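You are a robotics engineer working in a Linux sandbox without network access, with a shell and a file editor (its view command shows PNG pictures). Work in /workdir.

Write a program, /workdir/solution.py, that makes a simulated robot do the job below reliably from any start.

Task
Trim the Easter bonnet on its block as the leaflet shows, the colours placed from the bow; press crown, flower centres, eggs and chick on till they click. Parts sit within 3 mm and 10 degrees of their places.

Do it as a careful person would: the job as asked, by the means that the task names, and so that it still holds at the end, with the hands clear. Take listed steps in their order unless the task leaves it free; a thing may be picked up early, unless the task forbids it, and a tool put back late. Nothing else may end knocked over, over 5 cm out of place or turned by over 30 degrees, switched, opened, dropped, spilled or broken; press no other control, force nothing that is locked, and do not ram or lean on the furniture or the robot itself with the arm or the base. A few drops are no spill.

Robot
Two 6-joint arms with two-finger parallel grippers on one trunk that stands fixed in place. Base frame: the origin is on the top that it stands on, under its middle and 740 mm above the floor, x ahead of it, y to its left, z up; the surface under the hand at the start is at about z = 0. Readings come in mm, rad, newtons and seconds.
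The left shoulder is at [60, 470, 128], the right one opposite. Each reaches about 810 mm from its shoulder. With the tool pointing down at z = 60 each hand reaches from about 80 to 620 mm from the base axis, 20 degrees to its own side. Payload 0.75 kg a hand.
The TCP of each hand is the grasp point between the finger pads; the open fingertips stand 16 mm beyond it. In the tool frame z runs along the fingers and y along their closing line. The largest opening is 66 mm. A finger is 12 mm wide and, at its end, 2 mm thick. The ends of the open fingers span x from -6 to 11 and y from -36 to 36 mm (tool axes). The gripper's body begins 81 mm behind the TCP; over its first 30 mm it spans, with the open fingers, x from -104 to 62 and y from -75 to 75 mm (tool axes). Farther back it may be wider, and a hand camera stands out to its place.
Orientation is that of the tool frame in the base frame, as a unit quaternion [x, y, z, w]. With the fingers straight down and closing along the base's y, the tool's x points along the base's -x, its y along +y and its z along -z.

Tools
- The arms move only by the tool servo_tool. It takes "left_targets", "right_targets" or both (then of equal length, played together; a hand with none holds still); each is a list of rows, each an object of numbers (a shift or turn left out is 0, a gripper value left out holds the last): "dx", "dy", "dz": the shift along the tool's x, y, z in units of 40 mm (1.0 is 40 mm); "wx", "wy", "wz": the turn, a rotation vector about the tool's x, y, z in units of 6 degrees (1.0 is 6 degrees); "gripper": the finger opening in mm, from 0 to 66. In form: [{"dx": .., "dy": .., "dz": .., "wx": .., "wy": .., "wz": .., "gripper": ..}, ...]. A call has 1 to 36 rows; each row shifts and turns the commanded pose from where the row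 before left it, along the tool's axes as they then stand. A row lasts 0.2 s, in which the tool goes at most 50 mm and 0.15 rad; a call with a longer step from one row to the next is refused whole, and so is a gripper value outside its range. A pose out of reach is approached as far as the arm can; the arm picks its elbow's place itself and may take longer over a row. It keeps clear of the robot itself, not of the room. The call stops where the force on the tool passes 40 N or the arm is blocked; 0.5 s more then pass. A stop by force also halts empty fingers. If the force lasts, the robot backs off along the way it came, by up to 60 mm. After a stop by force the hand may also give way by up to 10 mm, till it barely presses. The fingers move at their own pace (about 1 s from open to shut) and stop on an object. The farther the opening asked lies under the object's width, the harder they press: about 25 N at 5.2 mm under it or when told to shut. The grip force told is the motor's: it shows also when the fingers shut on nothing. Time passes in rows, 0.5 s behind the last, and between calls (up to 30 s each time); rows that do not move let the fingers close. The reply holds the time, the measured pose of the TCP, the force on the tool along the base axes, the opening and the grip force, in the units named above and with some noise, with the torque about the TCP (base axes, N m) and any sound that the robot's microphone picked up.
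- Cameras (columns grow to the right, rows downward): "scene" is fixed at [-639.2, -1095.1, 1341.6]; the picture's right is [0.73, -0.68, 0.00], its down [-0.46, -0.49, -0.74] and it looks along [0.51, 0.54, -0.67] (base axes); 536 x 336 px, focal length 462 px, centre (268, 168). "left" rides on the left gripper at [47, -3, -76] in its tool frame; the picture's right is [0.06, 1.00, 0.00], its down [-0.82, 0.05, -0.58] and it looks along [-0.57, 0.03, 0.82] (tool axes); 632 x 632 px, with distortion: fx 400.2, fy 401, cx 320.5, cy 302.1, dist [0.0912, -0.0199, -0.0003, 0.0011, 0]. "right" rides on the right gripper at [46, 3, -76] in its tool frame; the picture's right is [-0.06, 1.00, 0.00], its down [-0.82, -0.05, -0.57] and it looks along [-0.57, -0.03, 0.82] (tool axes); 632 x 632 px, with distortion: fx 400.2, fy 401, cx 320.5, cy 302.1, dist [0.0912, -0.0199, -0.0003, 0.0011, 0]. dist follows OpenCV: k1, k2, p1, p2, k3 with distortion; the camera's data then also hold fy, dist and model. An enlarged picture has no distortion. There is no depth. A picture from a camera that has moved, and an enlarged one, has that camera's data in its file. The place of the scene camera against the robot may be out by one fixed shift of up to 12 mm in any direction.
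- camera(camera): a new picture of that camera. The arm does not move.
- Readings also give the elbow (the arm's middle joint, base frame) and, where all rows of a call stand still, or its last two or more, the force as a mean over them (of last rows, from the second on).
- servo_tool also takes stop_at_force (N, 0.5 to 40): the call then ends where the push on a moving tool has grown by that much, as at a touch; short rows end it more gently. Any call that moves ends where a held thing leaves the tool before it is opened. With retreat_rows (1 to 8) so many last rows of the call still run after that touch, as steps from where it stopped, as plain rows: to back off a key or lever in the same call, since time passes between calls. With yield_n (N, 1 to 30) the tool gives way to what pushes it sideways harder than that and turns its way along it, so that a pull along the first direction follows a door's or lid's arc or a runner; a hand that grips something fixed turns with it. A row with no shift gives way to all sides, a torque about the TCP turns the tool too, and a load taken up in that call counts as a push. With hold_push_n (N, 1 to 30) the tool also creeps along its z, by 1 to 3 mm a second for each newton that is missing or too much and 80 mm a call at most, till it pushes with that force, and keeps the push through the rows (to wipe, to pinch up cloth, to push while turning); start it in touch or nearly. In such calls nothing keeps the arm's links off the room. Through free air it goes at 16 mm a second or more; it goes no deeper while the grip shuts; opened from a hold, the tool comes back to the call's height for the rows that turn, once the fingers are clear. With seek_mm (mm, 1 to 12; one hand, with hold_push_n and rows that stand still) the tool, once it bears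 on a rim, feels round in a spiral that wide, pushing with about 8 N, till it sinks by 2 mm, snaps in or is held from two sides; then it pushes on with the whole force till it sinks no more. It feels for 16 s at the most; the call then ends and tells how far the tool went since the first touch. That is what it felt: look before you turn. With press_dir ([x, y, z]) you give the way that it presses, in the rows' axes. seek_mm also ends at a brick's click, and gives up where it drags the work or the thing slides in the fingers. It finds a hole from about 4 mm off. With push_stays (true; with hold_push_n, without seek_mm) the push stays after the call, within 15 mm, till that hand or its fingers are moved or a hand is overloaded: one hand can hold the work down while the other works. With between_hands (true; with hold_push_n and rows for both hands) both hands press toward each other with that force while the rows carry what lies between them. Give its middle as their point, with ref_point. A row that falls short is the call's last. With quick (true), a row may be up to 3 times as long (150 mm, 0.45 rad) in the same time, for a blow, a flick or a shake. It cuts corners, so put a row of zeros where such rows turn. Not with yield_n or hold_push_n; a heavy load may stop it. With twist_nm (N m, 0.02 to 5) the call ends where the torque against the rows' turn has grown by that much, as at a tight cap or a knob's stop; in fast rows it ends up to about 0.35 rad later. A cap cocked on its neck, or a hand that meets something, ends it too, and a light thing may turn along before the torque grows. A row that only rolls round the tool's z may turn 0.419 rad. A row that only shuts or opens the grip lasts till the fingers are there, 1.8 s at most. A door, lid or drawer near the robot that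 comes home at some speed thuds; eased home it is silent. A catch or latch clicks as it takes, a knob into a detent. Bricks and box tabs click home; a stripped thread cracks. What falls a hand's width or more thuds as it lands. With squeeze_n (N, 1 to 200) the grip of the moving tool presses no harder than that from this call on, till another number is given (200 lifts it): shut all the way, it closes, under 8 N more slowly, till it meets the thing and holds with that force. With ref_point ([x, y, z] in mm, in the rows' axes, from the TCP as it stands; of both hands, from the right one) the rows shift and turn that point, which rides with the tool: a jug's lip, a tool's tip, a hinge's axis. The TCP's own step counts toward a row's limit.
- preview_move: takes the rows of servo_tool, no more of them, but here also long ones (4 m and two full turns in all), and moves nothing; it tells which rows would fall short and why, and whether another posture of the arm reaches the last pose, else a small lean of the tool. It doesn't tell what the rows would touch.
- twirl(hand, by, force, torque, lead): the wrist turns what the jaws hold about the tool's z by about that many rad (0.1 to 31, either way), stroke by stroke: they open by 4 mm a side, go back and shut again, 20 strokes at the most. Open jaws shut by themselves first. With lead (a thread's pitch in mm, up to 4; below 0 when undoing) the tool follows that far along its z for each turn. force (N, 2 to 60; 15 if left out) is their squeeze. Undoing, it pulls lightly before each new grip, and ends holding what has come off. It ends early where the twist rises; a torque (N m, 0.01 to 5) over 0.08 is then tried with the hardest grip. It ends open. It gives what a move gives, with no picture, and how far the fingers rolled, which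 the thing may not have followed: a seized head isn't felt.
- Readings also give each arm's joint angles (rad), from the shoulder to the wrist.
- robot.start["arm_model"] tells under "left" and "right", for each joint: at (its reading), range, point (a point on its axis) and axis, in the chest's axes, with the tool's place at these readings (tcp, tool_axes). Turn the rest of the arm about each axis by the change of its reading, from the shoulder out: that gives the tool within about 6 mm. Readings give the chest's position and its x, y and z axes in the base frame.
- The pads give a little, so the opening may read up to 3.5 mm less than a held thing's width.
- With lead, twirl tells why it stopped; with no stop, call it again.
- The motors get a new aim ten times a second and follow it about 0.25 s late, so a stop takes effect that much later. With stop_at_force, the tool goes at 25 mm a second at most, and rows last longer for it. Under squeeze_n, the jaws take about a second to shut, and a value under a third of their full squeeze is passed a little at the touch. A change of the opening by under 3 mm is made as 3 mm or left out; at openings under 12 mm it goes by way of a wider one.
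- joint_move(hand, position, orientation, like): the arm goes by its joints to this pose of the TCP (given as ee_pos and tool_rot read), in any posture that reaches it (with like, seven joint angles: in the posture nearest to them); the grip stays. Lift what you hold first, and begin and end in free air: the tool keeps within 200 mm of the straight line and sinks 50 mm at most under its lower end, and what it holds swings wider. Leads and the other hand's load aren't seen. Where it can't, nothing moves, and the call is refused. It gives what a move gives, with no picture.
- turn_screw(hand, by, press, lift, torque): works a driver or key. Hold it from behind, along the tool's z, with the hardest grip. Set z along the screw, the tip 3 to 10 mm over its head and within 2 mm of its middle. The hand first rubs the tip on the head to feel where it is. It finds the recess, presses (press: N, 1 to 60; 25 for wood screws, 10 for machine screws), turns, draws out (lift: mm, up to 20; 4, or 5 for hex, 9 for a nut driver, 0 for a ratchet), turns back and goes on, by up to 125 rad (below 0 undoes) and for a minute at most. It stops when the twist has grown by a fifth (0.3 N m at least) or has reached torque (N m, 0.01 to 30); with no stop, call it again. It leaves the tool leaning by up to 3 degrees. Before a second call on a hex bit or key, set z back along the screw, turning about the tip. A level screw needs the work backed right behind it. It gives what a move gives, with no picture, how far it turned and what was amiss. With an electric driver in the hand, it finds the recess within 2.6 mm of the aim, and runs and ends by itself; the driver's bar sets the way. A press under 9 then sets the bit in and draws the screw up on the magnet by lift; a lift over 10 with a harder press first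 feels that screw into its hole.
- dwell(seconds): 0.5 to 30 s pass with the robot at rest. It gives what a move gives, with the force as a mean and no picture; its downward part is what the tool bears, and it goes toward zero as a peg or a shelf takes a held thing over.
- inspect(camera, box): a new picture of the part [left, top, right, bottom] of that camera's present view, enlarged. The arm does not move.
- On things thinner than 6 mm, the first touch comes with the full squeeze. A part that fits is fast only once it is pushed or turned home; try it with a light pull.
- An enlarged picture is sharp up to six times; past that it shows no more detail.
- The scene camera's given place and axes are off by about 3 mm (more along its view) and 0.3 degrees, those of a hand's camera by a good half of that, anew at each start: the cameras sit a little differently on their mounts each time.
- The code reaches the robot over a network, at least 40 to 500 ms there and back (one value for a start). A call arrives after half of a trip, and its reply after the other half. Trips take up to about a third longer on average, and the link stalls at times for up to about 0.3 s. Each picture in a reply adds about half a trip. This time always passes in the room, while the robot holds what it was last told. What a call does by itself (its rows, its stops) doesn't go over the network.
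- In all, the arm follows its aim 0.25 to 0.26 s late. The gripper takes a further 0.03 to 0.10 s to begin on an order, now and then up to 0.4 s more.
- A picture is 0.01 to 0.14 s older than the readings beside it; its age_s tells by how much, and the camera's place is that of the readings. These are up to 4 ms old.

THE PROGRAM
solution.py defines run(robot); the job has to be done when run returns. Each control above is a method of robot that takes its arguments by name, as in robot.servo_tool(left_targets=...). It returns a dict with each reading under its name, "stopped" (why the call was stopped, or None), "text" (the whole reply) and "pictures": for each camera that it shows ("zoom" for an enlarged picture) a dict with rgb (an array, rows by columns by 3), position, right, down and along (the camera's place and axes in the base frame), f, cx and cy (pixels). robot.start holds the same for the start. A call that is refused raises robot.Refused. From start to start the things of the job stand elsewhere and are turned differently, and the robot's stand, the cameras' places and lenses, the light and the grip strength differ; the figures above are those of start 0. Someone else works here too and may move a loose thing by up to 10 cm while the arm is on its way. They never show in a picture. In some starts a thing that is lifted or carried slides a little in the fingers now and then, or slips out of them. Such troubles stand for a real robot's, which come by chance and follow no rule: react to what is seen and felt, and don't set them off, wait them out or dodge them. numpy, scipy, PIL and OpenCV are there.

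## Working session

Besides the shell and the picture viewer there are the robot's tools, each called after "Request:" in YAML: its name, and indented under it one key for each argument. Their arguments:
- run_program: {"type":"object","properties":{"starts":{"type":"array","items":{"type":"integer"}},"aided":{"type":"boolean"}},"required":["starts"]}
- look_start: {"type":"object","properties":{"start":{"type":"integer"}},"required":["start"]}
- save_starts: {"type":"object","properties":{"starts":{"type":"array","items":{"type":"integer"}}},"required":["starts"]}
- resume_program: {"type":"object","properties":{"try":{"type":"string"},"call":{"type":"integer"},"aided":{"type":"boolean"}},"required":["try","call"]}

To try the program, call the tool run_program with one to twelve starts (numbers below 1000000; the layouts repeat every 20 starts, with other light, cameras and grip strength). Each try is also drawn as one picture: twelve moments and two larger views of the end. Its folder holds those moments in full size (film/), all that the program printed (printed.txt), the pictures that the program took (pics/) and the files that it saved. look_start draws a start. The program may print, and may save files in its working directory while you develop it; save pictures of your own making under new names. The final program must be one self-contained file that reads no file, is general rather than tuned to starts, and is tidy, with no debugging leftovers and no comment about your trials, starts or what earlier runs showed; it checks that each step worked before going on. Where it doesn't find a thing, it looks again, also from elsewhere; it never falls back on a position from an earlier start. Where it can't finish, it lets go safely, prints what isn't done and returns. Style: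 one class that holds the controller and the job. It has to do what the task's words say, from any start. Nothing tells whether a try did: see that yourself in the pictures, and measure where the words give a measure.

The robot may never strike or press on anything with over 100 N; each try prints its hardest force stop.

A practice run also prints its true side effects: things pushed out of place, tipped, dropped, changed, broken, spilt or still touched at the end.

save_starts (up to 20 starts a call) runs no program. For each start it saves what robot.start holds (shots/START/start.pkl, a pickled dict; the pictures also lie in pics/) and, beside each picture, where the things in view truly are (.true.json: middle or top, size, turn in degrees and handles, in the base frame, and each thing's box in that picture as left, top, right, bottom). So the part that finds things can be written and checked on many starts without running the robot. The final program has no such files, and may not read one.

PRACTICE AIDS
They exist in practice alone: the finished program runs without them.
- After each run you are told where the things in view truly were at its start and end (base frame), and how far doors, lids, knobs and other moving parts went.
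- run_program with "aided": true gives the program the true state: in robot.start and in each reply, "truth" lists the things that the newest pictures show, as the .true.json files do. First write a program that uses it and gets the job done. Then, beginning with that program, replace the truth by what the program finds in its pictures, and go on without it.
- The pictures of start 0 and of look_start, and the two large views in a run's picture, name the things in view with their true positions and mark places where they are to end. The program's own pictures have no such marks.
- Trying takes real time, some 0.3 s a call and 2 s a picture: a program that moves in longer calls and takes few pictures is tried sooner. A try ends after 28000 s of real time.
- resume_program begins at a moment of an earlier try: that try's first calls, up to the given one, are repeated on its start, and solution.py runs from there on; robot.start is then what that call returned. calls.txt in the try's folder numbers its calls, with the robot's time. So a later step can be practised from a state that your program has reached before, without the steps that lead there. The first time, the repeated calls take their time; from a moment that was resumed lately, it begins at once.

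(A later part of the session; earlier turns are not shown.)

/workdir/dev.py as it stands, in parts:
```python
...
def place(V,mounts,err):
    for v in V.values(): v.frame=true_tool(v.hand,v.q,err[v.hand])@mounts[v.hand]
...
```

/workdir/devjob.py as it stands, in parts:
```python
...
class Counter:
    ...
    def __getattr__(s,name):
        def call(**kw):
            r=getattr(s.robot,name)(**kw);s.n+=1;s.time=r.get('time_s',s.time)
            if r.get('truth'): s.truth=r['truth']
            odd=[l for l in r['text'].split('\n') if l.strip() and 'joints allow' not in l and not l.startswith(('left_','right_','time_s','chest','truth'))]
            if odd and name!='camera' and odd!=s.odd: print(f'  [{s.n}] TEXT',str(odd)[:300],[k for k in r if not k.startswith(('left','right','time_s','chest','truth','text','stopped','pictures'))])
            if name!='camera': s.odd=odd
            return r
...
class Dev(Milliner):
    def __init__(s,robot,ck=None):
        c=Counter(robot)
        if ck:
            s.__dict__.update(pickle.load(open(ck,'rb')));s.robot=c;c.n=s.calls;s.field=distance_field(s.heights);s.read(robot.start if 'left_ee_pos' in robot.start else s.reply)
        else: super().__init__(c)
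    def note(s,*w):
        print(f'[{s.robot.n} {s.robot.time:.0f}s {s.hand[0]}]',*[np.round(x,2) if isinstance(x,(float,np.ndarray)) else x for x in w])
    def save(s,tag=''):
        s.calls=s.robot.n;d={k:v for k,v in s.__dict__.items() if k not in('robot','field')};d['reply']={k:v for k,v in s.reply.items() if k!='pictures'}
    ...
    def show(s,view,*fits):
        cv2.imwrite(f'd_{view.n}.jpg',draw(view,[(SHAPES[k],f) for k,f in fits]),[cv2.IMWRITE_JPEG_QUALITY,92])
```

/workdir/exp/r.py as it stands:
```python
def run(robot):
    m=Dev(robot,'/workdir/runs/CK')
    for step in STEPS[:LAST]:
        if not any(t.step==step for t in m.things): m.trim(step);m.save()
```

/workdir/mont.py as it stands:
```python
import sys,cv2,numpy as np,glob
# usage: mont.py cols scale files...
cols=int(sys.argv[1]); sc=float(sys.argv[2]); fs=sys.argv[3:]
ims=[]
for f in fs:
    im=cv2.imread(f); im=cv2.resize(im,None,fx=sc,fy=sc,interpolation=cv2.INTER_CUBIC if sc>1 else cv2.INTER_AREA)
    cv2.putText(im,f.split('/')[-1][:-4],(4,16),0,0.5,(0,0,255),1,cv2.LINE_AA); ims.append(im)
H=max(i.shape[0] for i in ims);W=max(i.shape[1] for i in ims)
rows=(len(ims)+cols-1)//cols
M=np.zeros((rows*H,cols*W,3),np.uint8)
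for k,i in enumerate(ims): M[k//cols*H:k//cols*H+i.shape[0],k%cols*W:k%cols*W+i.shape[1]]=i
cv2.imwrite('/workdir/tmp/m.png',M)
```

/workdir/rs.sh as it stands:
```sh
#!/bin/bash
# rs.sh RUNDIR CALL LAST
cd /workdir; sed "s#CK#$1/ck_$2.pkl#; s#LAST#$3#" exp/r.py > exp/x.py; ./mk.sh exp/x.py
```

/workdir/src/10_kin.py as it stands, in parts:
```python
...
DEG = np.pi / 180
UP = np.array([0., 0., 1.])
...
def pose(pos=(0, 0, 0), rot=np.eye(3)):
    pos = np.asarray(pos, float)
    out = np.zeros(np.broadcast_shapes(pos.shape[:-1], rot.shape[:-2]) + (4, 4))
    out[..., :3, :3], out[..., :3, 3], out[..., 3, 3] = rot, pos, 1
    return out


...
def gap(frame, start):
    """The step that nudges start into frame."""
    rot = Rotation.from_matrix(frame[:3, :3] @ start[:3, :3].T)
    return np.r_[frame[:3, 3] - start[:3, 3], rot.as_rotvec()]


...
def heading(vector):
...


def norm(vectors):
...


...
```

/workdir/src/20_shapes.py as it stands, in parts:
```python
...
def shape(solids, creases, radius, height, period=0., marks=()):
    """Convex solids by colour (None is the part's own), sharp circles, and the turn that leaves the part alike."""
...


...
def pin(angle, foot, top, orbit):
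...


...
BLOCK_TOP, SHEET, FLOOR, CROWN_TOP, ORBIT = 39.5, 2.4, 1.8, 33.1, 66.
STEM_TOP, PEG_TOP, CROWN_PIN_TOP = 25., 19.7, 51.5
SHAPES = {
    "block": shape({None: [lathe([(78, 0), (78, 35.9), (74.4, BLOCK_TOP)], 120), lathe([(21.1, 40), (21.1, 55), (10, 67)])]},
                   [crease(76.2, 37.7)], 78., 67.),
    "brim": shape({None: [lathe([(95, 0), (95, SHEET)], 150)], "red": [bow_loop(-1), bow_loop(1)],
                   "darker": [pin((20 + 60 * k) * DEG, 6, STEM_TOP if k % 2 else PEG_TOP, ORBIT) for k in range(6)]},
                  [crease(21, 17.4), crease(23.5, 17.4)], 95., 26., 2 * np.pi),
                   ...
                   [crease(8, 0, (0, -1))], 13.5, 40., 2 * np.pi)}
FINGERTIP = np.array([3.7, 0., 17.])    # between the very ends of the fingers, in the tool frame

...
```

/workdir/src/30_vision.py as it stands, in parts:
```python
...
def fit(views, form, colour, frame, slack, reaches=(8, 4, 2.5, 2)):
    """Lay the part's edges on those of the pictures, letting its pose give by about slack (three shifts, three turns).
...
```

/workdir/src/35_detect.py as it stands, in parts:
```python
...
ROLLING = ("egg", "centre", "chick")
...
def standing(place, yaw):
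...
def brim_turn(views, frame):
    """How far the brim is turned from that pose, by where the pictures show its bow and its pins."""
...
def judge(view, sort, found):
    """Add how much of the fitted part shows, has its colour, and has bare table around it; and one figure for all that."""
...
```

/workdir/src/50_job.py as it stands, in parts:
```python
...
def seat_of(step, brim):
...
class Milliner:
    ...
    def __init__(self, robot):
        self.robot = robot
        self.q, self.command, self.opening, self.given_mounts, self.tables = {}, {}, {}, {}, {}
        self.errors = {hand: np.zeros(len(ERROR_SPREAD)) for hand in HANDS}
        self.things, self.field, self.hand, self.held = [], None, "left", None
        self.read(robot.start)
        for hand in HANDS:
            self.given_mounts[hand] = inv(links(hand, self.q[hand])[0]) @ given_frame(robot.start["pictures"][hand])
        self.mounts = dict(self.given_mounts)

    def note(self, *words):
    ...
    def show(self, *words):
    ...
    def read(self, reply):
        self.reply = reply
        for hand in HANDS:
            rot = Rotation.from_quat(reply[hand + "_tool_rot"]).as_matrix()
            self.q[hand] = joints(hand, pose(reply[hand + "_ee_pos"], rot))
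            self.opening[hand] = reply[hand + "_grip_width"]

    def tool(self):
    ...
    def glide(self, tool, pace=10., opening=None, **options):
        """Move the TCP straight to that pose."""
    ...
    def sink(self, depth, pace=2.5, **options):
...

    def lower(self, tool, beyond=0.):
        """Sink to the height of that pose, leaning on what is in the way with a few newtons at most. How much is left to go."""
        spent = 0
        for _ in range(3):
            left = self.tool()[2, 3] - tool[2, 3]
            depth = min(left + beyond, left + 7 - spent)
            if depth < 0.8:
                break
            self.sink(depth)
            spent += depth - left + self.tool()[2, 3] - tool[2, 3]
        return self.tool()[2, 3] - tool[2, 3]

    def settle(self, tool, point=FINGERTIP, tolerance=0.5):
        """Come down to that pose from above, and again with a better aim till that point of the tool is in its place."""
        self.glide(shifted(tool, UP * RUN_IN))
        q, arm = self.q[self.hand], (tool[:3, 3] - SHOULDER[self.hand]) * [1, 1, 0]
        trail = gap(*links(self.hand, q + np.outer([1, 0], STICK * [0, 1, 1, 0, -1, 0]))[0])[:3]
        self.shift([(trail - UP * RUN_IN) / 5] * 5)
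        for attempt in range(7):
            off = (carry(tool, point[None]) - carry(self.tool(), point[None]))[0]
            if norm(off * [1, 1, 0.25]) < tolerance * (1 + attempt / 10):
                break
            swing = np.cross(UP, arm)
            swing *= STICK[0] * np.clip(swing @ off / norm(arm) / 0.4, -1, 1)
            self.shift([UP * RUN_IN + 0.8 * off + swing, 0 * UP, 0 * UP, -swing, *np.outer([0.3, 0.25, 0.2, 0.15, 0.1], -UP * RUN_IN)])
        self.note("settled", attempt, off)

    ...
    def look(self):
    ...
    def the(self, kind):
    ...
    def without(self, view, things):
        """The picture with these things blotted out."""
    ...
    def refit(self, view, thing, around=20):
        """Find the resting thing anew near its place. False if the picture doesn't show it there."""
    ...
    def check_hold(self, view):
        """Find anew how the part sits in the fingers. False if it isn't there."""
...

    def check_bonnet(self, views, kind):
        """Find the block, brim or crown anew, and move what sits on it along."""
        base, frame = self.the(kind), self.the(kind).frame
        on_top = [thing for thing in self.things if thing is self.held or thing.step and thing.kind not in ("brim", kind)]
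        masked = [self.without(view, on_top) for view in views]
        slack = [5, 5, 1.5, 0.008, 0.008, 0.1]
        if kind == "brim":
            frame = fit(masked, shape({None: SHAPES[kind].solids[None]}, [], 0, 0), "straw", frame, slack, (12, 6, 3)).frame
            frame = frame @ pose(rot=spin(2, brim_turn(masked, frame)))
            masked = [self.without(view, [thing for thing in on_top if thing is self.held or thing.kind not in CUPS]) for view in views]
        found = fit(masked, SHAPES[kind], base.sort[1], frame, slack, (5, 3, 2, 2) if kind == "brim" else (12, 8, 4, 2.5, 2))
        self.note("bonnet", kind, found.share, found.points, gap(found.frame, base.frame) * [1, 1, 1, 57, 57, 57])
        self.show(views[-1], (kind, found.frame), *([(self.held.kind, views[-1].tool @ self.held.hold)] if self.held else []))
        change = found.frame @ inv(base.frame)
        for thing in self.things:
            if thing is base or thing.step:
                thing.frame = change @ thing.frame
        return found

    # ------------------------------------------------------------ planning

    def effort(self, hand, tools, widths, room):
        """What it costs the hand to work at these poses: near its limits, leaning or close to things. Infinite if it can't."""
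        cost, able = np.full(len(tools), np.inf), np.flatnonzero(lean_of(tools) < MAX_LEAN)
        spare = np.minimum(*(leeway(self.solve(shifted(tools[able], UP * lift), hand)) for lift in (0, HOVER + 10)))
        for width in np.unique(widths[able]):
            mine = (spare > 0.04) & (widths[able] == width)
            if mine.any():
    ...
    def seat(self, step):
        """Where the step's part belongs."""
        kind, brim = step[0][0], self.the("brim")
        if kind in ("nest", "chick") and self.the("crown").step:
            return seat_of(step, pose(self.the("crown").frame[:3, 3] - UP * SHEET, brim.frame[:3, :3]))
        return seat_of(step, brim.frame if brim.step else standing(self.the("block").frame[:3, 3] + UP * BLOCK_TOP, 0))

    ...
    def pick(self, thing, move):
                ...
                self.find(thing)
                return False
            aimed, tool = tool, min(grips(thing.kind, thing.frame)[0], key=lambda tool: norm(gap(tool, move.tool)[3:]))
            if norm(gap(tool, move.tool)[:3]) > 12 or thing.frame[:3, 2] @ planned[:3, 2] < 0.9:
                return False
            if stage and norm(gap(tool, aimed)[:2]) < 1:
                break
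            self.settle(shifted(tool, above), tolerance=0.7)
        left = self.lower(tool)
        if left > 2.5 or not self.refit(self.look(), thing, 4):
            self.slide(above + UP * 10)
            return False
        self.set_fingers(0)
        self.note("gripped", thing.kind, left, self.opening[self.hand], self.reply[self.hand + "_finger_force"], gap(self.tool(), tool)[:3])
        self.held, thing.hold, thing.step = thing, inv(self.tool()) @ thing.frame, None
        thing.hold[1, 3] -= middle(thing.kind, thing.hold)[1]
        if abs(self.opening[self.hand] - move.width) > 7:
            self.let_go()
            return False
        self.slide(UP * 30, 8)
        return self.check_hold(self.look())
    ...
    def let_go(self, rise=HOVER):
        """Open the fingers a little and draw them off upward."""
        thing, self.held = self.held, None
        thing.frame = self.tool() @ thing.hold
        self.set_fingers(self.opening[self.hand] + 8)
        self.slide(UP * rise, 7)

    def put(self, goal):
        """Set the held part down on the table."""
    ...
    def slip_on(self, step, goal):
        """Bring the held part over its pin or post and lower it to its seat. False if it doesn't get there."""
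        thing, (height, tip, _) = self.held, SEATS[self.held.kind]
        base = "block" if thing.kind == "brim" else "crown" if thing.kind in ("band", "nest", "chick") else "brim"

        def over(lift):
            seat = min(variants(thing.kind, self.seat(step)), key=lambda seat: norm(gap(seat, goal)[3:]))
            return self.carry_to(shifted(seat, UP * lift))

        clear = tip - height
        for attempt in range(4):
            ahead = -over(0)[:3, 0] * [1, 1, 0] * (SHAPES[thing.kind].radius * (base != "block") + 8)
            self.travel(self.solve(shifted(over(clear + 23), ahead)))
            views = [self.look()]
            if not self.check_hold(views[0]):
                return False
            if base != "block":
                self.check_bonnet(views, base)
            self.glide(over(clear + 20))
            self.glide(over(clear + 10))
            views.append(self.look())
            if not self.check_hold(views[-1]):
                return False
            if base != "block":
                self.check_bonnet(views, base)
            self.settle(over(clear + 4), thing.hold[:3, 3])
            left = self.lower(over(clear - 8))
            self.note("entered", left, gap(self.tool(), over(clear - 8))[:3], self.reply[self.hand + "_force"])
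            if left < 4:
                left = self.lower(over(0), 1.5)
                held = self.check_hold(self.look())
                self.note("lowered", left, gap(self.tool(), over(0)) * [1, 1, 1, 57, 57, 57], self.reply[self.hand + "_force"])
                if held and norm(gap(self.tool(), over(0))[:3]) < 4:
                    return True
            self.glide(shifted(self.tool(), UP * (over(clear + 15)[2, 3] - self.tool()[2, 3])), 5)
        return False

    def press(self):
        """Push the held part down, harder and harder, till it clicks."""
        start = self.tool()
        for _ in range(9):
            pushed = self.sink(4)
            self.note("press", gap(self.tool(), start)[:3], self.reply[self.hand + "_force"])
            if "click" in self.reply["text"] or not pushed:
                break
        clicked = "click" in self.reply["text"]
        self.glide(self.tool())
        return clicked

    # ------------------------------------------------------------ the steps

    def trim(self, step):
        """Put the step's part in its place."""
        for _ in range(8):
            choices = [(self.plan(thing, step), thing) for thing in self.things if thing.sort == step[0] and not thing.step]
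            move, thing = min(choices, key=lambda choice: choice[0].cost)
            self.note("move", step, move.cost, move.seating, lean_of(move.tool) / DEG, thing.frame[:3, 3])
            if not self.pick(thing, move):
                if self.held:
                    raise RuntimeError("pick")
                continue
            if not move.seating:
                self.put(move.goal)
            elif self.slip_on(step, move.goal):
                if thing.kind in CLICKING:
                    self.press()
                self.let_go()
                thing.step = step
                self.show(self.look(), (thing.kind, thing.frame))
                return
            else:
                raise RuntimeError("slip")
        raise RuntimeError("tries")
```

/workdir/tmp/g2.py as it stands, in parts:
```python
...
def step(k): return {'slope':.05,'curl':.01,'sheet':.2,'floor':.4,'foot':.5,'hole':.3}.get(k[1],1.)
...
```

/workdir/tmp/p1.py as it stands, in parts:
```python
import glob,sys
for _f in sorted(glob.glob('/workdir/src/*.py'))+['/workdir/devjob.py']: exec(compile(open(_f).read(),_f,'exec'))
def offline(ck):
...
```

View /workdir/tmp/m.png

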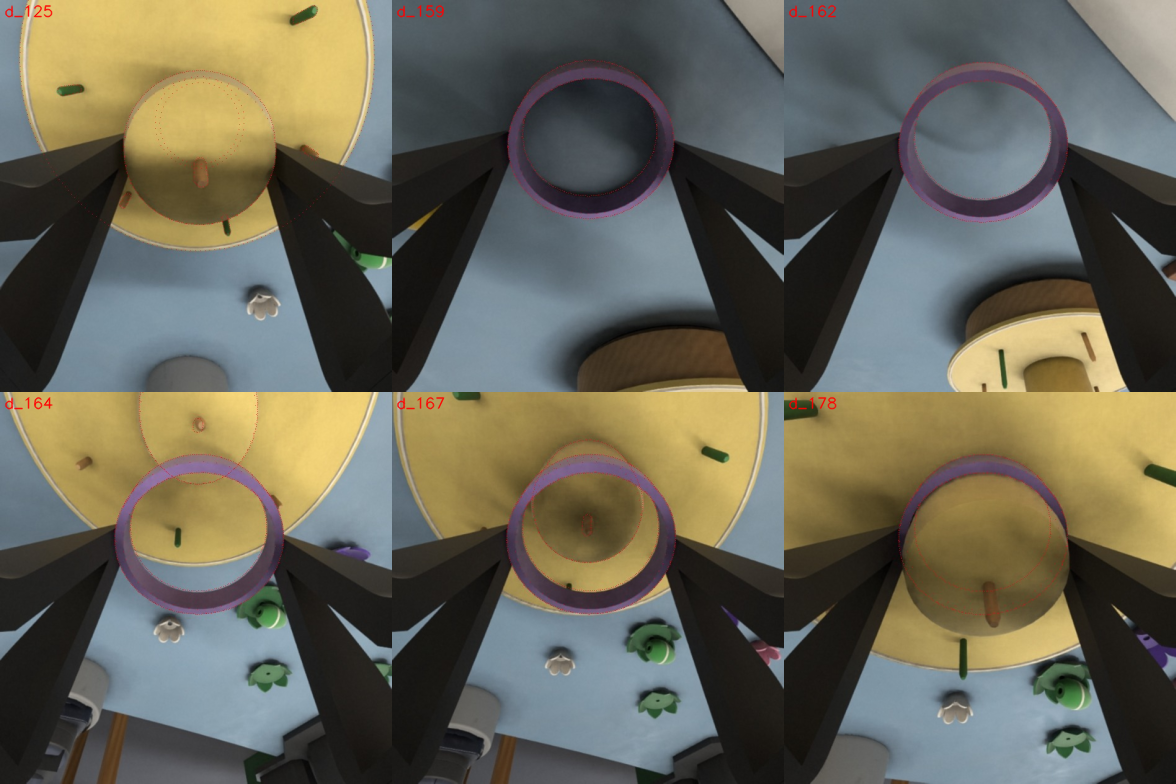

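```bash
cd /workdir; python - <<'EOF'
s=open('src/20_shapes.py').read()
s=s.replace('''FINGERTIP = np''','''RIM = shape({None: SHAPES["brim"].solids[None]}, [], 95., SHEET)
CROWNED = shape({**SHAPES["brim"].solids, "darker": [*SHAPES["brim"].solids["darker"], pin(0, 37, SHEET + CROWN_PIN_TOP, 0)]},
                [], 95., 54.)
FINGERTIP = np''')
open('src/20_shapes.py','w').write(s)
s=open('src/50_job.py').read()
a=s.index('    def lower(self'); b=s.index('    def settle(self')
s=s[:a]+'''    def lower(self, tool, beyond=0.):
        """Sink to the height of that pose or till something is in the way. How much is left to go."""
        left = self.tool()[2, 3] - tool[2, 3]
        for limit in (np.inf, 3, 3, 3):
            depth = min(left + beyond, limit)
            if depth < 0.8:
                break
            self.sink(depth)
            before, left = left, self.tool()[2, 3] - tool[2, 3]
            if before - left < 0.25 * depth:
                break
        return left

    def relax(self):
        self.glide(self.tool())

'''+s[b:]
a=s.index('    def check_bonnet'); b=s.index('    # ------------------------------------------------------------ planning')
s=s[:a]+'''    def check_bonnet(self, views):
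        """Find the brim on the block anew, and with it all that sits on it. False if the pictures don't show it there."""
        brim, held = self.the("brim"), [self.held] if self.held else []
        on_top = [thing for thing in self.things if thing.step and thing is not brim]
        frame, slack = standing([*brim.frame[:2, 3], BLOCK_TOP], heading(brim.frame[:3, 0])), [5, 5, 1, 0.006, 0.006, 0.1]
        masked = [self.without(view, on_top + held) for view in views]
        rim = fit(masked, RIM, "straw", frame, slack, (16, 8, 4, 2))
        frame = standing([*rim.frame[:2, 3], BLOCK_TOP], heading(frame[:3, 0]) + brim_turn(masked, rim.frame))
        masked = [self.without(view, [thing for thing in on_top if thing.kind in ROLLING] + held) for view in views]
        found = fit(masked, CROWNED if self.the("crown").step else SHAPES["brim"], "straw", frame, slack, (6, 3, 2, 2))
        self.note("bonnet", rim.share, rim.points, gap(found.frame, brim.frame) * [1, 1, 1, 57, 57, 57], found.frame[2, 3])
        self.show(views[-1], ("bonnet", found.frame), *([(self.held.kind, views[-1].tool @ self.held.hold)] if self.held else []))
        if rim.share > 0.4:
            brim.frame = found.frame
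            for thing in on_top:
                thing.frame = self.seat(thing.step)
        return rim.share > 0.4

    def check_seat(self, thing):
        """Whether the part that was just let go is seen to sit in its place."""
        view = self.look()
        if not self.check_bonnet([view]) or thing.kind == "brim":
            return abs(self.the("brim").frame[2, 3] - BLOCK_TOP) < 3
        view = self.without(view, [self.the("crown")] * (thing.kind == "band"))
        found = fit([view], SHAPES[thing.kind], thing.sort[1], thing.frame, [3, 3, 2, 0.05, 0.05, 0.2], (12, 6, 4, 2.5, 2))
        off = gap(judge(view, thing.sort, found).frame, thing.frame)
        self.note("seat", thing.kind, found.share, found.filled, off * [1, 1, 1, 57, 57, 57])
        self.show(view, (thing.kind, found.frame))
        return found.share > 0.4 and norm(off[:2]) < 3 and abs(off[2]) < 4 and norm(off[3:]) < 10 * DEG

'''+s[b:]
s=s.replace('''        kind, brim = step[0][0], self.the("brim")
        if kind in ("nest", "chick") and self.the("crown").step:
            return seat_of(step, pose(self.the("crown").frame[:3, 3] - UP * SHEET, brim.frame[:3, :3]))
''','''        brim = self.the("brim")
''')
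s=s.replace('''        base = "block" if thing.kind == "brim" else "crown" if thing.kind in ("band", "nest", "chick") else "brim"
''','''        on_brim = thing.kind != "brim"
''').replace('(base != "block")','on_brim').replace('''            if base != "block":
                self.check_bonnet(views, base)''','''            if on_brim:
                self.check_bonnet(views)''')
s=s.replace('''                held = self.check_hold(self.look())
''','').replace("if held and norm(gap(self.tool(), over(0))[:3]) < 4:","if left < 4:")
s=s.replace('''        self.reply = reply
''','''        self.reply = reply
        self.clicked |= any(word in str(reply.get("heard")) for word in ("snap", "click"))
''').replace('''        self.things, self.field, self.hand, self.held = [], None, "left", None
''','''        self.things, self.field, self.hand, self.held, self.clicked = [], None, "left", None, False
''')
a=s.index('    def press(self'); b=s.index('    # ------------------------------------------------------------ the steps')
s=s[:a]+'''    def press(self):
        """Push the held part down, harder and harder, till it clicks."""
        start = self.tool()
        for _ in range(12):
            if self.clicked or self.reply[self.hand + "_force"][2] > 32 or not self.sink(3):
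                break
            self.note("press", gap(self.tool(), start)[:3], self.reply[self.hand + "_force"])
        return self.clicked

'''+s[b:]
s=s.replace('''        left = self.lower(tool)
        if left > 2.5 or not self.refit(self.look(), thing, 4):
''','''        left = self.lower(tool)
        self.relax()
        if left > 3 or not self.refit(self.look(), thing, 4):
            self.note("not down", left)
''')
s=s.replace('''        thing.frame = self.tool() @ thing.hold
        self.set_fingers''','''        thing.frame = self.tool() @ thing.hold
        self.relax()
        self.set_fingers''')
s=s.replace('''            if not move.seating:
                self.put(move.goal)
''','''            self.clicked = False
            if not move.seating:
                self.put(move.goal)
''').replace('''                self.show(self.look(), (thing.kind, thing.frame))
                return
''','''                self.note("seated", self.check_seat(thing), self.clicked)
                return
''')
open('src/50_job.py','w').write(s)
s=open('devjob.py').read()
s=s.replace("[(SHAPES[k],f) for k,f in fits]","[(SHAPES.get(k,CROWNED),f) for k,f in fits]").replace("s.robot=c;c.n=s.calls;","s.robot=c;c.n=s.calls;s.clicked=False;")
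s=s.replace("'joints allow' not in l","'joints allow' not in l and 'stops so far' not in l")
s=s.replace("    def note(s,*w):\n","    def note(s,*w):\n        if w[0]=='route' and w[1]<w[2]+5: return\n")
open('devjob.py','w').write(s)
EOF
./rs.sh 030_start1 94 6
```

```text
(no output)
```

Request:
resume_program:
  try: "030_start1"
  call: 94
  aided: true

```text
start 1: the program crashed; ended at 456 s after 159 calls; force stops 0; side effects: hat leaves is still touched; picture: runs/031_start1/film.png
truly, at the start (base frame, mm): wooden hat block middle [333.0, 22.0, 34.0], turned -109.0 degrees; bonnet brim middle [273.0, 273.0, 13.0], turned 158.0 degrees; lilac hatband middle [484.0, 201.0, 7.0], turned 101.0 degrees; yarn nest middle [496.0, 314.0, 7.0], turned 171.0 degrees; felt leaf ring middle [232.0, -133.0, 6.0], turned -94.0 degrees; large pink flower middle [404.0, -320.0, 9.0], turned -6.0 degrees; small purple flower middle [444.0, -392.0, 9.0], turned 35.0 degrees; felt leaf ring middle [215.0, -341.0, 6.0], turned -99.0 degrees; large lilac flower middle [292.0, -342.0, 9.0], turned 165.0 degrees; small white flower middle [154.0, -62.0, 9.0], turned -121.0 degrees; felt leaf ring middle [141.0, -223.0, 6.0], turned 149.0 degrees; large purple flower middle [307.0, -158.0, 9.0], turned -5.0 degrees; small pink flower middle [283.0, -244.0, 9.0], turned -179.0 degrees; bonnet crown middle [480.0, 63.0, 26.0], turned -98.0 degrees; felt chick middle [480.0, 393.0, 12.0], turned 7.0 degrees; flower centre middle [419.0, 244.0, 8.0], turned -168.0 degrees
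truly, at the end (base frame, mm): bonnet brim middle [333.0, 23.0, 53.0], turned 92.0 degrees; lilac hatband middle [333.0, 22.0, 50.0], turned 95.0 degrees; yarn nest middle [496.0, 314.0, 7.0], turned 171.0 degrees; felt leaf ring middle [232.0, -96.0, 58.0], turned -43.0 degrees; large pink flower middle [404.0, -320.0, 9.0], turned -6.0 degrees; small purple flower middle [444.0, -392.0, 9.0], turned 35.0 degrees; felt leaf ring middle [215.0, -341.0, 6.0], turned -99.0 degrees; large lilac flower middle [292.0, -342.0, 9.0], turned 165.0 degrees; small white flower middle [154.0, -62.0, 9.0], turned -121.0 degrees; felt leaf ring middle [141.0, -223.0, 6.0], turned 149.0 degrees; large purple flower middle [307.0, -158.0, 9.0], turned -5.0 degrees; small pink flower middle [283.0, -244.0, 9.0], turned -179.0 degrees; bonnet crown middle [333.0, 23.0, 69.0], turned -96.0 degrees; felt chick middle [480.0, 393.0, 12.0], turned 7.0 degrees; flower centre middle [419.0, 244.0, 8.0], turned -168.0 degrees; blue felt egg middle [357.0, -219.0, 12.0], turned 133.0 degrees
 l] not down 0.72
[183 353s l] move (('leaf', 'green'), 80) 7.19 True 23.0 [ 233.55 -132.1     0.76]
[185 355s l] refit leaf [0.64 0.65] [-0.11  0.12 -0.02 -0.   -0.    0.01] 1.0
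[189 363s l] settled 2 [ 0.17  0.29 -1.19]
[190 363s l] refit leaf [0.58 0.58] [0.04 0.16 0.26 0.   0.   0.  ] 1.0
[195 368s l] refit leaf [0.36 0.36] [-0.27  0.07 -0.16  0.01  0.   -0.  ] 0.95
[195 368s l] not down 0.38
[196 371s l] move (('leaf', 'green'), 80) 7.14 True 23.0 [ 233.49 -131.82    1.  ]
[198 372s l] refit leaf [0.66 0.67] [-0.6  -0.28 -0.36 -0.   -0.    0.01] 1.0
[203 383s l] settled 3 [-0.12 -0.22  0.15]
[204 383s l] refit leaf [0.54 0.53] [ 0.02  0.14  0.08  0.    0.   -0.  ] 1.0
[208 387s l] refit leaf [0.41 0.4 ] [-0.04 -0.41  0.11  0.   -0.01 -0.02] 0.9
[209 389s l] gripped leaf 0.26 24.5 28.2 [-1.18  0.46 -1.35]
[212 395s l] move (('leaf', 'green'), 80) 7.41 True 23.0 [ 231.74 -132.31    0.83]
[214 396s l] refit leaf [0.07 0.78] [ 2.03 15.13 -0.7  -0.01  0.    0.29] 0.97
[214 396s l] move (('leaf', 'green'), 80) 5.66 True 12.0 [ 233.77 -117.18    0.13]
[216 399s l] refit leaf [0.78 0.79] [-0.24  0.48  0.9   0.01  0.01 -0.  ] 1.0
[222 412s l] settled 4 [-0.29  0.42 -0.07]
[223 412s l] refit leaf [0.67 0.66] [ 0.02  0.14 -0.17  0.    0.   -0.  ] 1.0
[229 419s l] refit leaf [0.48 0.5 ] [-0.    0.57  0.24 -0.01 -0.    0.  ] 0.9
[230 420s l] gripped leaf 0.24 24.1 29.8 [ 0.25  0.31 -1.05]
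[233 426s l] move (('leaf', 'green'), 80) 5.37 True 12.0 [ 233.72 -115.94    1.09]
[235 428s l] refit leaf [0.03 0.92] [-0.6  22.99 -0.19  0.01 -0.   -0.44] 0.86
[235 428s l] move (('leaf', 'green'), 80) 5.07 True 12.0 [233.12 -92.96   0.91]
[237 430s l] refit leaf [0.87 0.88] [ 0.4  -0.19  0.22  0.    0.   -0.  ] 1.0
[243 444s l] settled 4 [-0.06  0.07 -0.53]
[244 444s l] refit leaf [0.8 0.8] [-0.14  0.07 -0.09  0.   -0.    0.  ] 1.0
[249 449s l] refit leaf [0.67 0.71] [ 0.52  0.07  0.04 -0.01  0.    0.  ] 0.92
[250 451s l] gripped leaf -1.52 27.3 21.4 [ 1.15  0.   -1.73]
Traceback (most recent call last):
  File "solution.py", line 1493, in run
    if not any(t.step==step for t in m.things): m.trim(step);m.save()
                                                ~~~~~~^^^^^^
  File "solution.py", line 1451, in trim
    raise RuntimeError("tries")
RuntimeError: tries
```

```bash
cd /workdir; grep -E "bonnet|seat|hold|lowered|entered|TEXT|press|checkp" runs/031_start1/printed.txt | cut -c1-150 | head -30; python mont.py 3 0.62 runs/031_start1/d_{204,208,214,229,235,249}.jpg
```

```text
[110 246s l] hold 0.97 0.98 [0.9  0.09 0.03 0.   0.   0.  ] 53.5
[112 251s l] hold 0.97 0.98 [ 0.21  0.02  0.    0.    0.01 -0.  ] 53.5
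[112 251s l] bonnet 0.96 66.0 [-0.66  0.76 -0.67  0.84  0.7   1.24] 40.33
[115 254s l] hold 0.97 0.98 [ 0.1  -0.03 -0.01 -0.    0.    0.01] 53.5
[115 254s l] bonnet 0.77 137.0 [ 0.04  0.06 -0.12 -0.12 -0.03 -0.03] 40.22
[121 263s l] entered -0.95 [-0.09  0.46 -0.95] [0.7, -0.7, 2.7]
  [123] TEXT ['heard: snap'] ['heard']
[123 266s l] lowered 1.06 [ 0.95 -0.14  1.06 -1.25 -0.94 -0.5 ] [-0.7, -3.1, 10.0]
[127 272s l] bonnet 0.98 120.0 [-0.11 -0.21  0.32  0.23 -0.11  0.29] 40.54
[127 272s l] seat crown 0.94 0.99 [-0.13 -0.05  0.25 -0.04  0.33  2.24]
[127 272s l] seated True True
[127 272s l] checkpoint 
[140 291s l] hold 0.63 0.86 [ 0.19 -0.01 -0.07  0.   -0.   -0.01] 60.5
[142 297s l] hold 0.61 0.65 [ 0.68  0.12 -0.05 -0.02  0.   -0.01] 60.5
[142 297s l] bonnet 0.95 59.0 [ 0.49  0.12  0.08 -0.05  0.03 -0.02] 40.62
[145 301s l] hold 0.6 0.7 [ 0.02  0.02 -0.01 -0.    0.   -0.  ] 60.5
[145 301s l] bonnet 0.95 139.0 [-0.2  -0.06 -0.12  0.02 -0.03  0.03] 40.5
[150 308s l] entered 0.05 [0.16 0.59 0.05] [1.0, -2.6, 2.9]
[153 312s l] lowered 0.15 [ 0.32  0.55  0.15 -1.02 -0.5  -0.01] [1.2, -0.6, 8.9]
[157 318s l] bonnet 0.91 92.0 [-0.38  0.62  0.    0.11  0.06 -0.02] 40.5
[157 318s l] seat band 0.61 0.47 [-0.22 -0.58 -0.31  0.06  0.23  1.64]
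[157 318s l] seated True False
[157 318s l] checkpoint 
```

View /workdir/tmp/m.png

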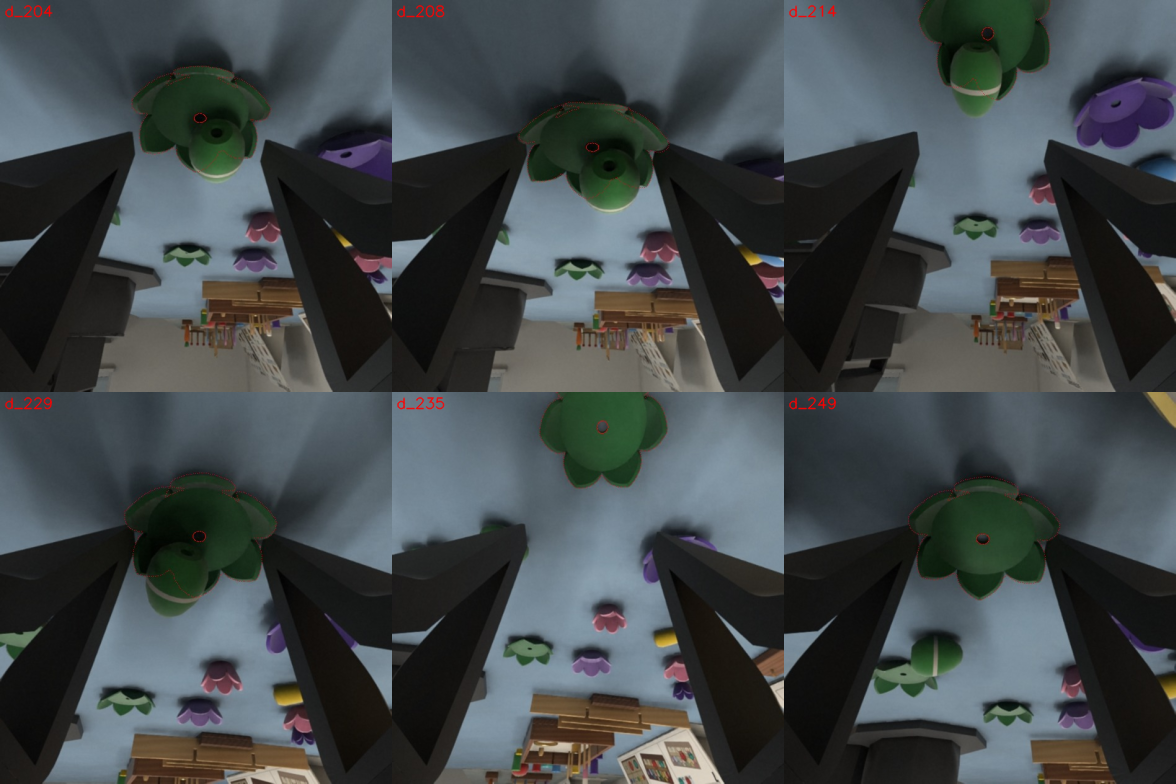

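```bash
cd /workdir; wc -l src/*.py devjob.py; cat src/20_shapes.py src/45_grips.py
```

```text
  115 src/10_kin.py
   94 src/20_shapes.py
  234 src/30_vision.py
  276 src/35_detect.py
  124 src/40_space.py
   60 src/45_grips.py
  548 src/50_job.py
   38 devjob.py
 1489 total
# ---------------------------------------------------------------- shapes of the parts
# Each part's frame has its origin in the middle of its underside and z along its bore.


def circle(radius, z, count=48, at=(0, 0)):
    angle = np.arange(count) * 2 * np.pi / count
    return np.c_[at[0] + radius * np.cos(angle), at[1] + radius * np.sin(angle), np.full(count, float(z))]


def lathe(profile, count=36, at=(0, 0)):
    return np.vstack([circle(radius, z, count, at) for radius, z in profile])


def ball(centre, radii):
    return lathe([(np.sin(a), np.cos(a)) for a in np.linspace(0.1, np.pi - 0.1, 12)], 24) * radii + centre


def crease(radius, z, facing=(0, 1)):
    """A circular edge, seen from the side that its face (outward, upward) is turned to."""
    return circle(radius, z), circle(*facing)


def shape(solids, creases, radius, height, period=0., marks=()):
    """Convex solids by colour (None is the part's own), sharp circles, and the turn that leaves the part alike."""
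    return SimpleNamespace(solids=solids, creases=creases, radius=radius, height=height, period=period, marks=marks)


def cup(dish, root, slope, length, curl, widths, radius, height):
    """A disc with six petals; the first one points along x."""
    along, inward = np.array([np.cos(slope), 0, np.sin(slope)]), np.array([-np.sin(slope), 0, np.cos(slope)])
    stations = [0.1, 0.3, 0.45, 0.6, 0.72, 0.82, 0.9, 0.96, 1.]
    petal = np.array([[root, side * width, 0] + along * station * length + inward * (layer + curl * (side * width) ** 2)
                      for station, width in zip(stations, widths) for side in (-1, 0, 1) for layer in (0, 0.3)])
    solids = [petal @ spin(2, k * np.pi / 3).T for k in range(6)] + [lathe(dish)]
    return shape({None: solids}, [crease(2.65, FLOOR)], radius, height, np.pi / 3)


def tube(outer, inner, height):
    stave = np.array([[r * np.cos(a), r * np.sin(a), z] for r in (outer, inner) for a in (-0.11, 0, 0.11)
                      for z in (0, height)])
    staves = [stave @ spin(2, k * np.pi / 15).T for k in range(30)]
    return shape({None: staves}, [crease(inner, height), crease(outer, height)], outer, height)


def pin(angle, foot, top, orbit):
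    at = (orbit * np.cos(angle), orbit * np.sin(angle))
    return lathe([(2, foot), (2, top - 2.2), (0.9, top)], 12, at)


def bow_loop(side):
    return np.array([[83.2 + end * half, side * y, z] for end in (-1, 1) for half, y in ((5.4, 10.6), (1.8, 0)) for z in (2, 6.8)])


BLOCK_TOP, SHEET, FLOOR, CROWN_TOP, ORBIT = 39.5, 2.4, 1.8, 33.1, 66.
STEM_TOP, PEG_TOP, CROWN_PIN_TOP = 25., 19.7, 51.5
SHAPES = {
    "block": shape({None: [lathe([(78, 0), (78, 35.9), (74.4, BLOCK_TOP)], 120), lathe([(21.1, 40), (21.1, 55), (10, 67)])]},
                   [crease(76.2, 37.7)], 78., 67.),
    "brim": shape({None: [lathe([(95, 0), (95, SHEET)], 150)], "red": [bow_loop(-1), bow_loop(1)],
                   "darker": [pin((20 + 60 * k) * DEG, 6, STEM_TOP if k % 2 else PEG_TOP, ORBIT) for k in range(6)]},
                  [crease(21, 17.4), crease(23.5, 17.4)], 95., 26., 2 * np.pi),
    "crown": shape({None: [lathe([(27.5, 0), (27.5, 25.4), (25.4, CROWN_TOP)], 60)], "darker": [pin(0, 35, CROWN_PIN_TOP, 0)]},
                   [crease(25.4, CROWN_TOP)], 27.5, 52.),
    "band": tube(31.1, 28.2, 13.1),
    "leaf": cup([(19.5, 0), (22.3, 4.5)], 18.9, 0.739, 15.1, -0.004, [11.4, 11, 10.3, 8.9, 7.4, 5.7, 3.9, 2.1, 0.6], 30., 12.),
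    "large": cup([(13.5, 0), (17, 6)], 11.5, 0.842, 21.1, 0.004, [8.5, 9, 8.9, 10.3, 9.6, 8.3, 6.6, 4.5, 1.7], 25.5, 17.),
    "small": cup([(8.7, 0), (11, 6)], 8.2, 1.085, 17.9, 0.01, [5.3, 6.4, 5.8, 6.7, 6.2, 5.4, 4.3, 2.9, 1.1], 16.5, 17.),
    "centre": shape({None: [lathe([(6, 0), (7.3, 3.6), (7.8, 9.1), (8.1, 14.9), (7.9, 20.4), (6.6, 24)])]},
                    [crease(6.6, 24), crease(6, 0, (0, -1))], 8., 24.),
    "egg": shape({None: [lathe([(6.5, 0), (10, 3.4), (12.1, 8.1), (12.7, 13.6), (12.1, 18.7), (10.4, 23.8), (8.2, 28.2),
                                (5.5, 31.6), (0.2, 33.9)])]},
                 [crease(12.5, 13.5, (1, 0)), crease(12.5, 16, (1, 0)), crease(6.5, 0, (0, -1))], 12.7, 34.,
                 marks=[crease(12.5, 14.8, (1, 0))]),
    "nest": shape({None: [lathe([(17.9, 2.5), (21.8, 5.6), (22.4, 8), (19.2, 12.5)])]},
                  [crease(2.7, 2.1), crease(16.8, 12.5)], 22.5, 13.),
    "chick": shape({None: [lathe([(8, 0), (11.3, 3.5), (13.2, 9), (13.9, 15), (11.7, 21), (7, 26)]), ball([1.9, 0, 31.1], 9.4),
                           ball([0, 11.9, 14.5], [6.5, 2.2, 4.2]), ball([0, -11.9, 14.5], [6.5, 2.2, 4.2])]},
                   [crease(8, 0, (0, -1))], 13.5, 40., 2 * np.pi)}
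RIM = shape({None: SHAPES["brim"].solids[None]}, [], 95., SHEET)
CROWNED = shape({**SHAPES["brim"].solids, "darker": [*SHAPES["brim"].solids["darker"], pin(0, 37, SHEET + CROWN_PIN_TOP, 0)]},
                [], 95., 54.)
FINGERTIP = np.array([3.7, 0., 17.])    # between the very ends of the fingers, in the tool frame


def finger_section(back):
    """Corners of a finger's cross-section that far back from its end, with y counted from the end's inner face."""
    return np.array([[x, y, FINGERTIP[2] - back] for x in (-1.1 - 0.384 * back, 8.5 + 0.203 * back)
                     for y in (0.109 * back, 1.8 + 0.435 * back)])


def fingers(opening, backs=(0, 20, 40, 60)):
    finger = np.vstack([finger_section(back) for back in backs]) + [0, opening / 2, 0]
    return shape({None: [finger, finger * [1, -1, 1]]}, [], 0, 0)

# ---------------------------------------------------------------- grips and paths

# Height on the upright part where the pads meet it, how far the fingertips reach past that, and its width there.
GRIPS = {"brim": (11, 6, 47), "crown": (18, 6, 55), "band": (7, 4.5, 62), "nest": (7.5, 4.5, 45), "leaf": (5.5, 3, 46),
         "large": (13, 4, 51), "small": (16, 5, 33), "egg": (13.6, 6, 25.4), "centre": (17, 5, 16), "chick": (15, 5.5, 28)}
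LEANS = np.array([0, 12, -12, 23, -23, 34, -34, 41, -41, 46, -46, 51, -51, 56, -56]) * DEG
MAX_LEAN, SEAT_LEAN, HOVER, WIDEST = 57 * DEG, 25 * DEG, 50., 66.


def grips(kind, frame):
    """Poses of the TCP from which the fingers, closing level, can take the part; and how wide it is between them."""
    (height, depth, width), form = GRIPS[kind], SHAPES[kind]
    if tilt(frame) < 1:
        count, first = {"leaf": (6, 0), "large": (6, np.pi / 6), "small": (6, np.pi / 6), "chick": (4, 0)}.get(kind, (24, 0))
        ways = [(heading(frame[:3, 0]) + first + k * 2 * np.pi / count, height, depth, width) for k in range(count)]
    else:
        along, depth = heading(frame[:3, 2]), 4.
        ways = [(along + way, min(height, 13.6), depth, width) for way in (0, np.pi)]
        ways += [(along + way, form.height / 2, depth, form.height) for way in (-np.pi / 2, np.pi / 2) if kind != "chick"]
    leans = LEANS if kind in ROLLING else LEANS[:5]
    yaw, height, depth, width = np.repeat(ways, len(leans), 0).T
    lean = np.tile(leans, len(ways))
    rot = downward(yaw, lean)
    tips = frame[:3, 3] + frame[:3, 2] * height[:, None] + rot[..., 2] * depth[:, None]
    floor = frame[2, 3] if tilt(frame) < 1 else middle(kind, frame)[2] - form.radius
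    tips[:, 2] = np.maximum(tips[:, 2], floor + 1.5 + 4.8 * np.abs(np.sin(lean)))
    return pose(tips - rot @ FINGERTIP, rot), width


def variants(kind, frame):
    """The poses in which the part is just as right as in this one."""
    period = SHAPES[kind].period if kind != "brim" and SHAPES[kind].period else np.pi / 12
    return frame @ pose(rot=spin(2, np.arange(round(2 * np.pi / period)) * period))


def leeway(q):
    """How far the nearest joint is from its limit; below zero out of reach."""
    return np.nan_to_num(np.minimum(q - JOINT_LOW, JOINT_HIGH - q).min(-1), nan=-1)


def lean_of(tools):
    return np.pi - tilt(tools)


def between(start, end, count=9):
    step = gap(end, start)
    return np.array([nudged(start, step * share) for share in np.linspace(0, 1, count)])


def strides(hand, path):
    """How long each step of a joint path is, with turns counted at 330 mm to the rad."""
    tools = links(hand, path)[0]
    cos = (np.sum(tools[1:, :3, :3] * tools[:-1, :3, :3], (1, 2)) - 1) / 2
    return np.maximum(norm(np.diff(tools[:, :3, 3], axis=0)), 330 * np.arccos(np.clip(cos, -1, 1))) + 1e-6


def part_balls(kind):
    form = SHAPES[kind]
    levels = [(form.radius, 0)] if kind == "brim" else [(form.radius * 0.7, 0), (form.radius, form.height / 2), (0, form.height)]
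    return np.c_[lathe(levels, 30 if kind == "brim" else 10), np.zeros(30)]
```

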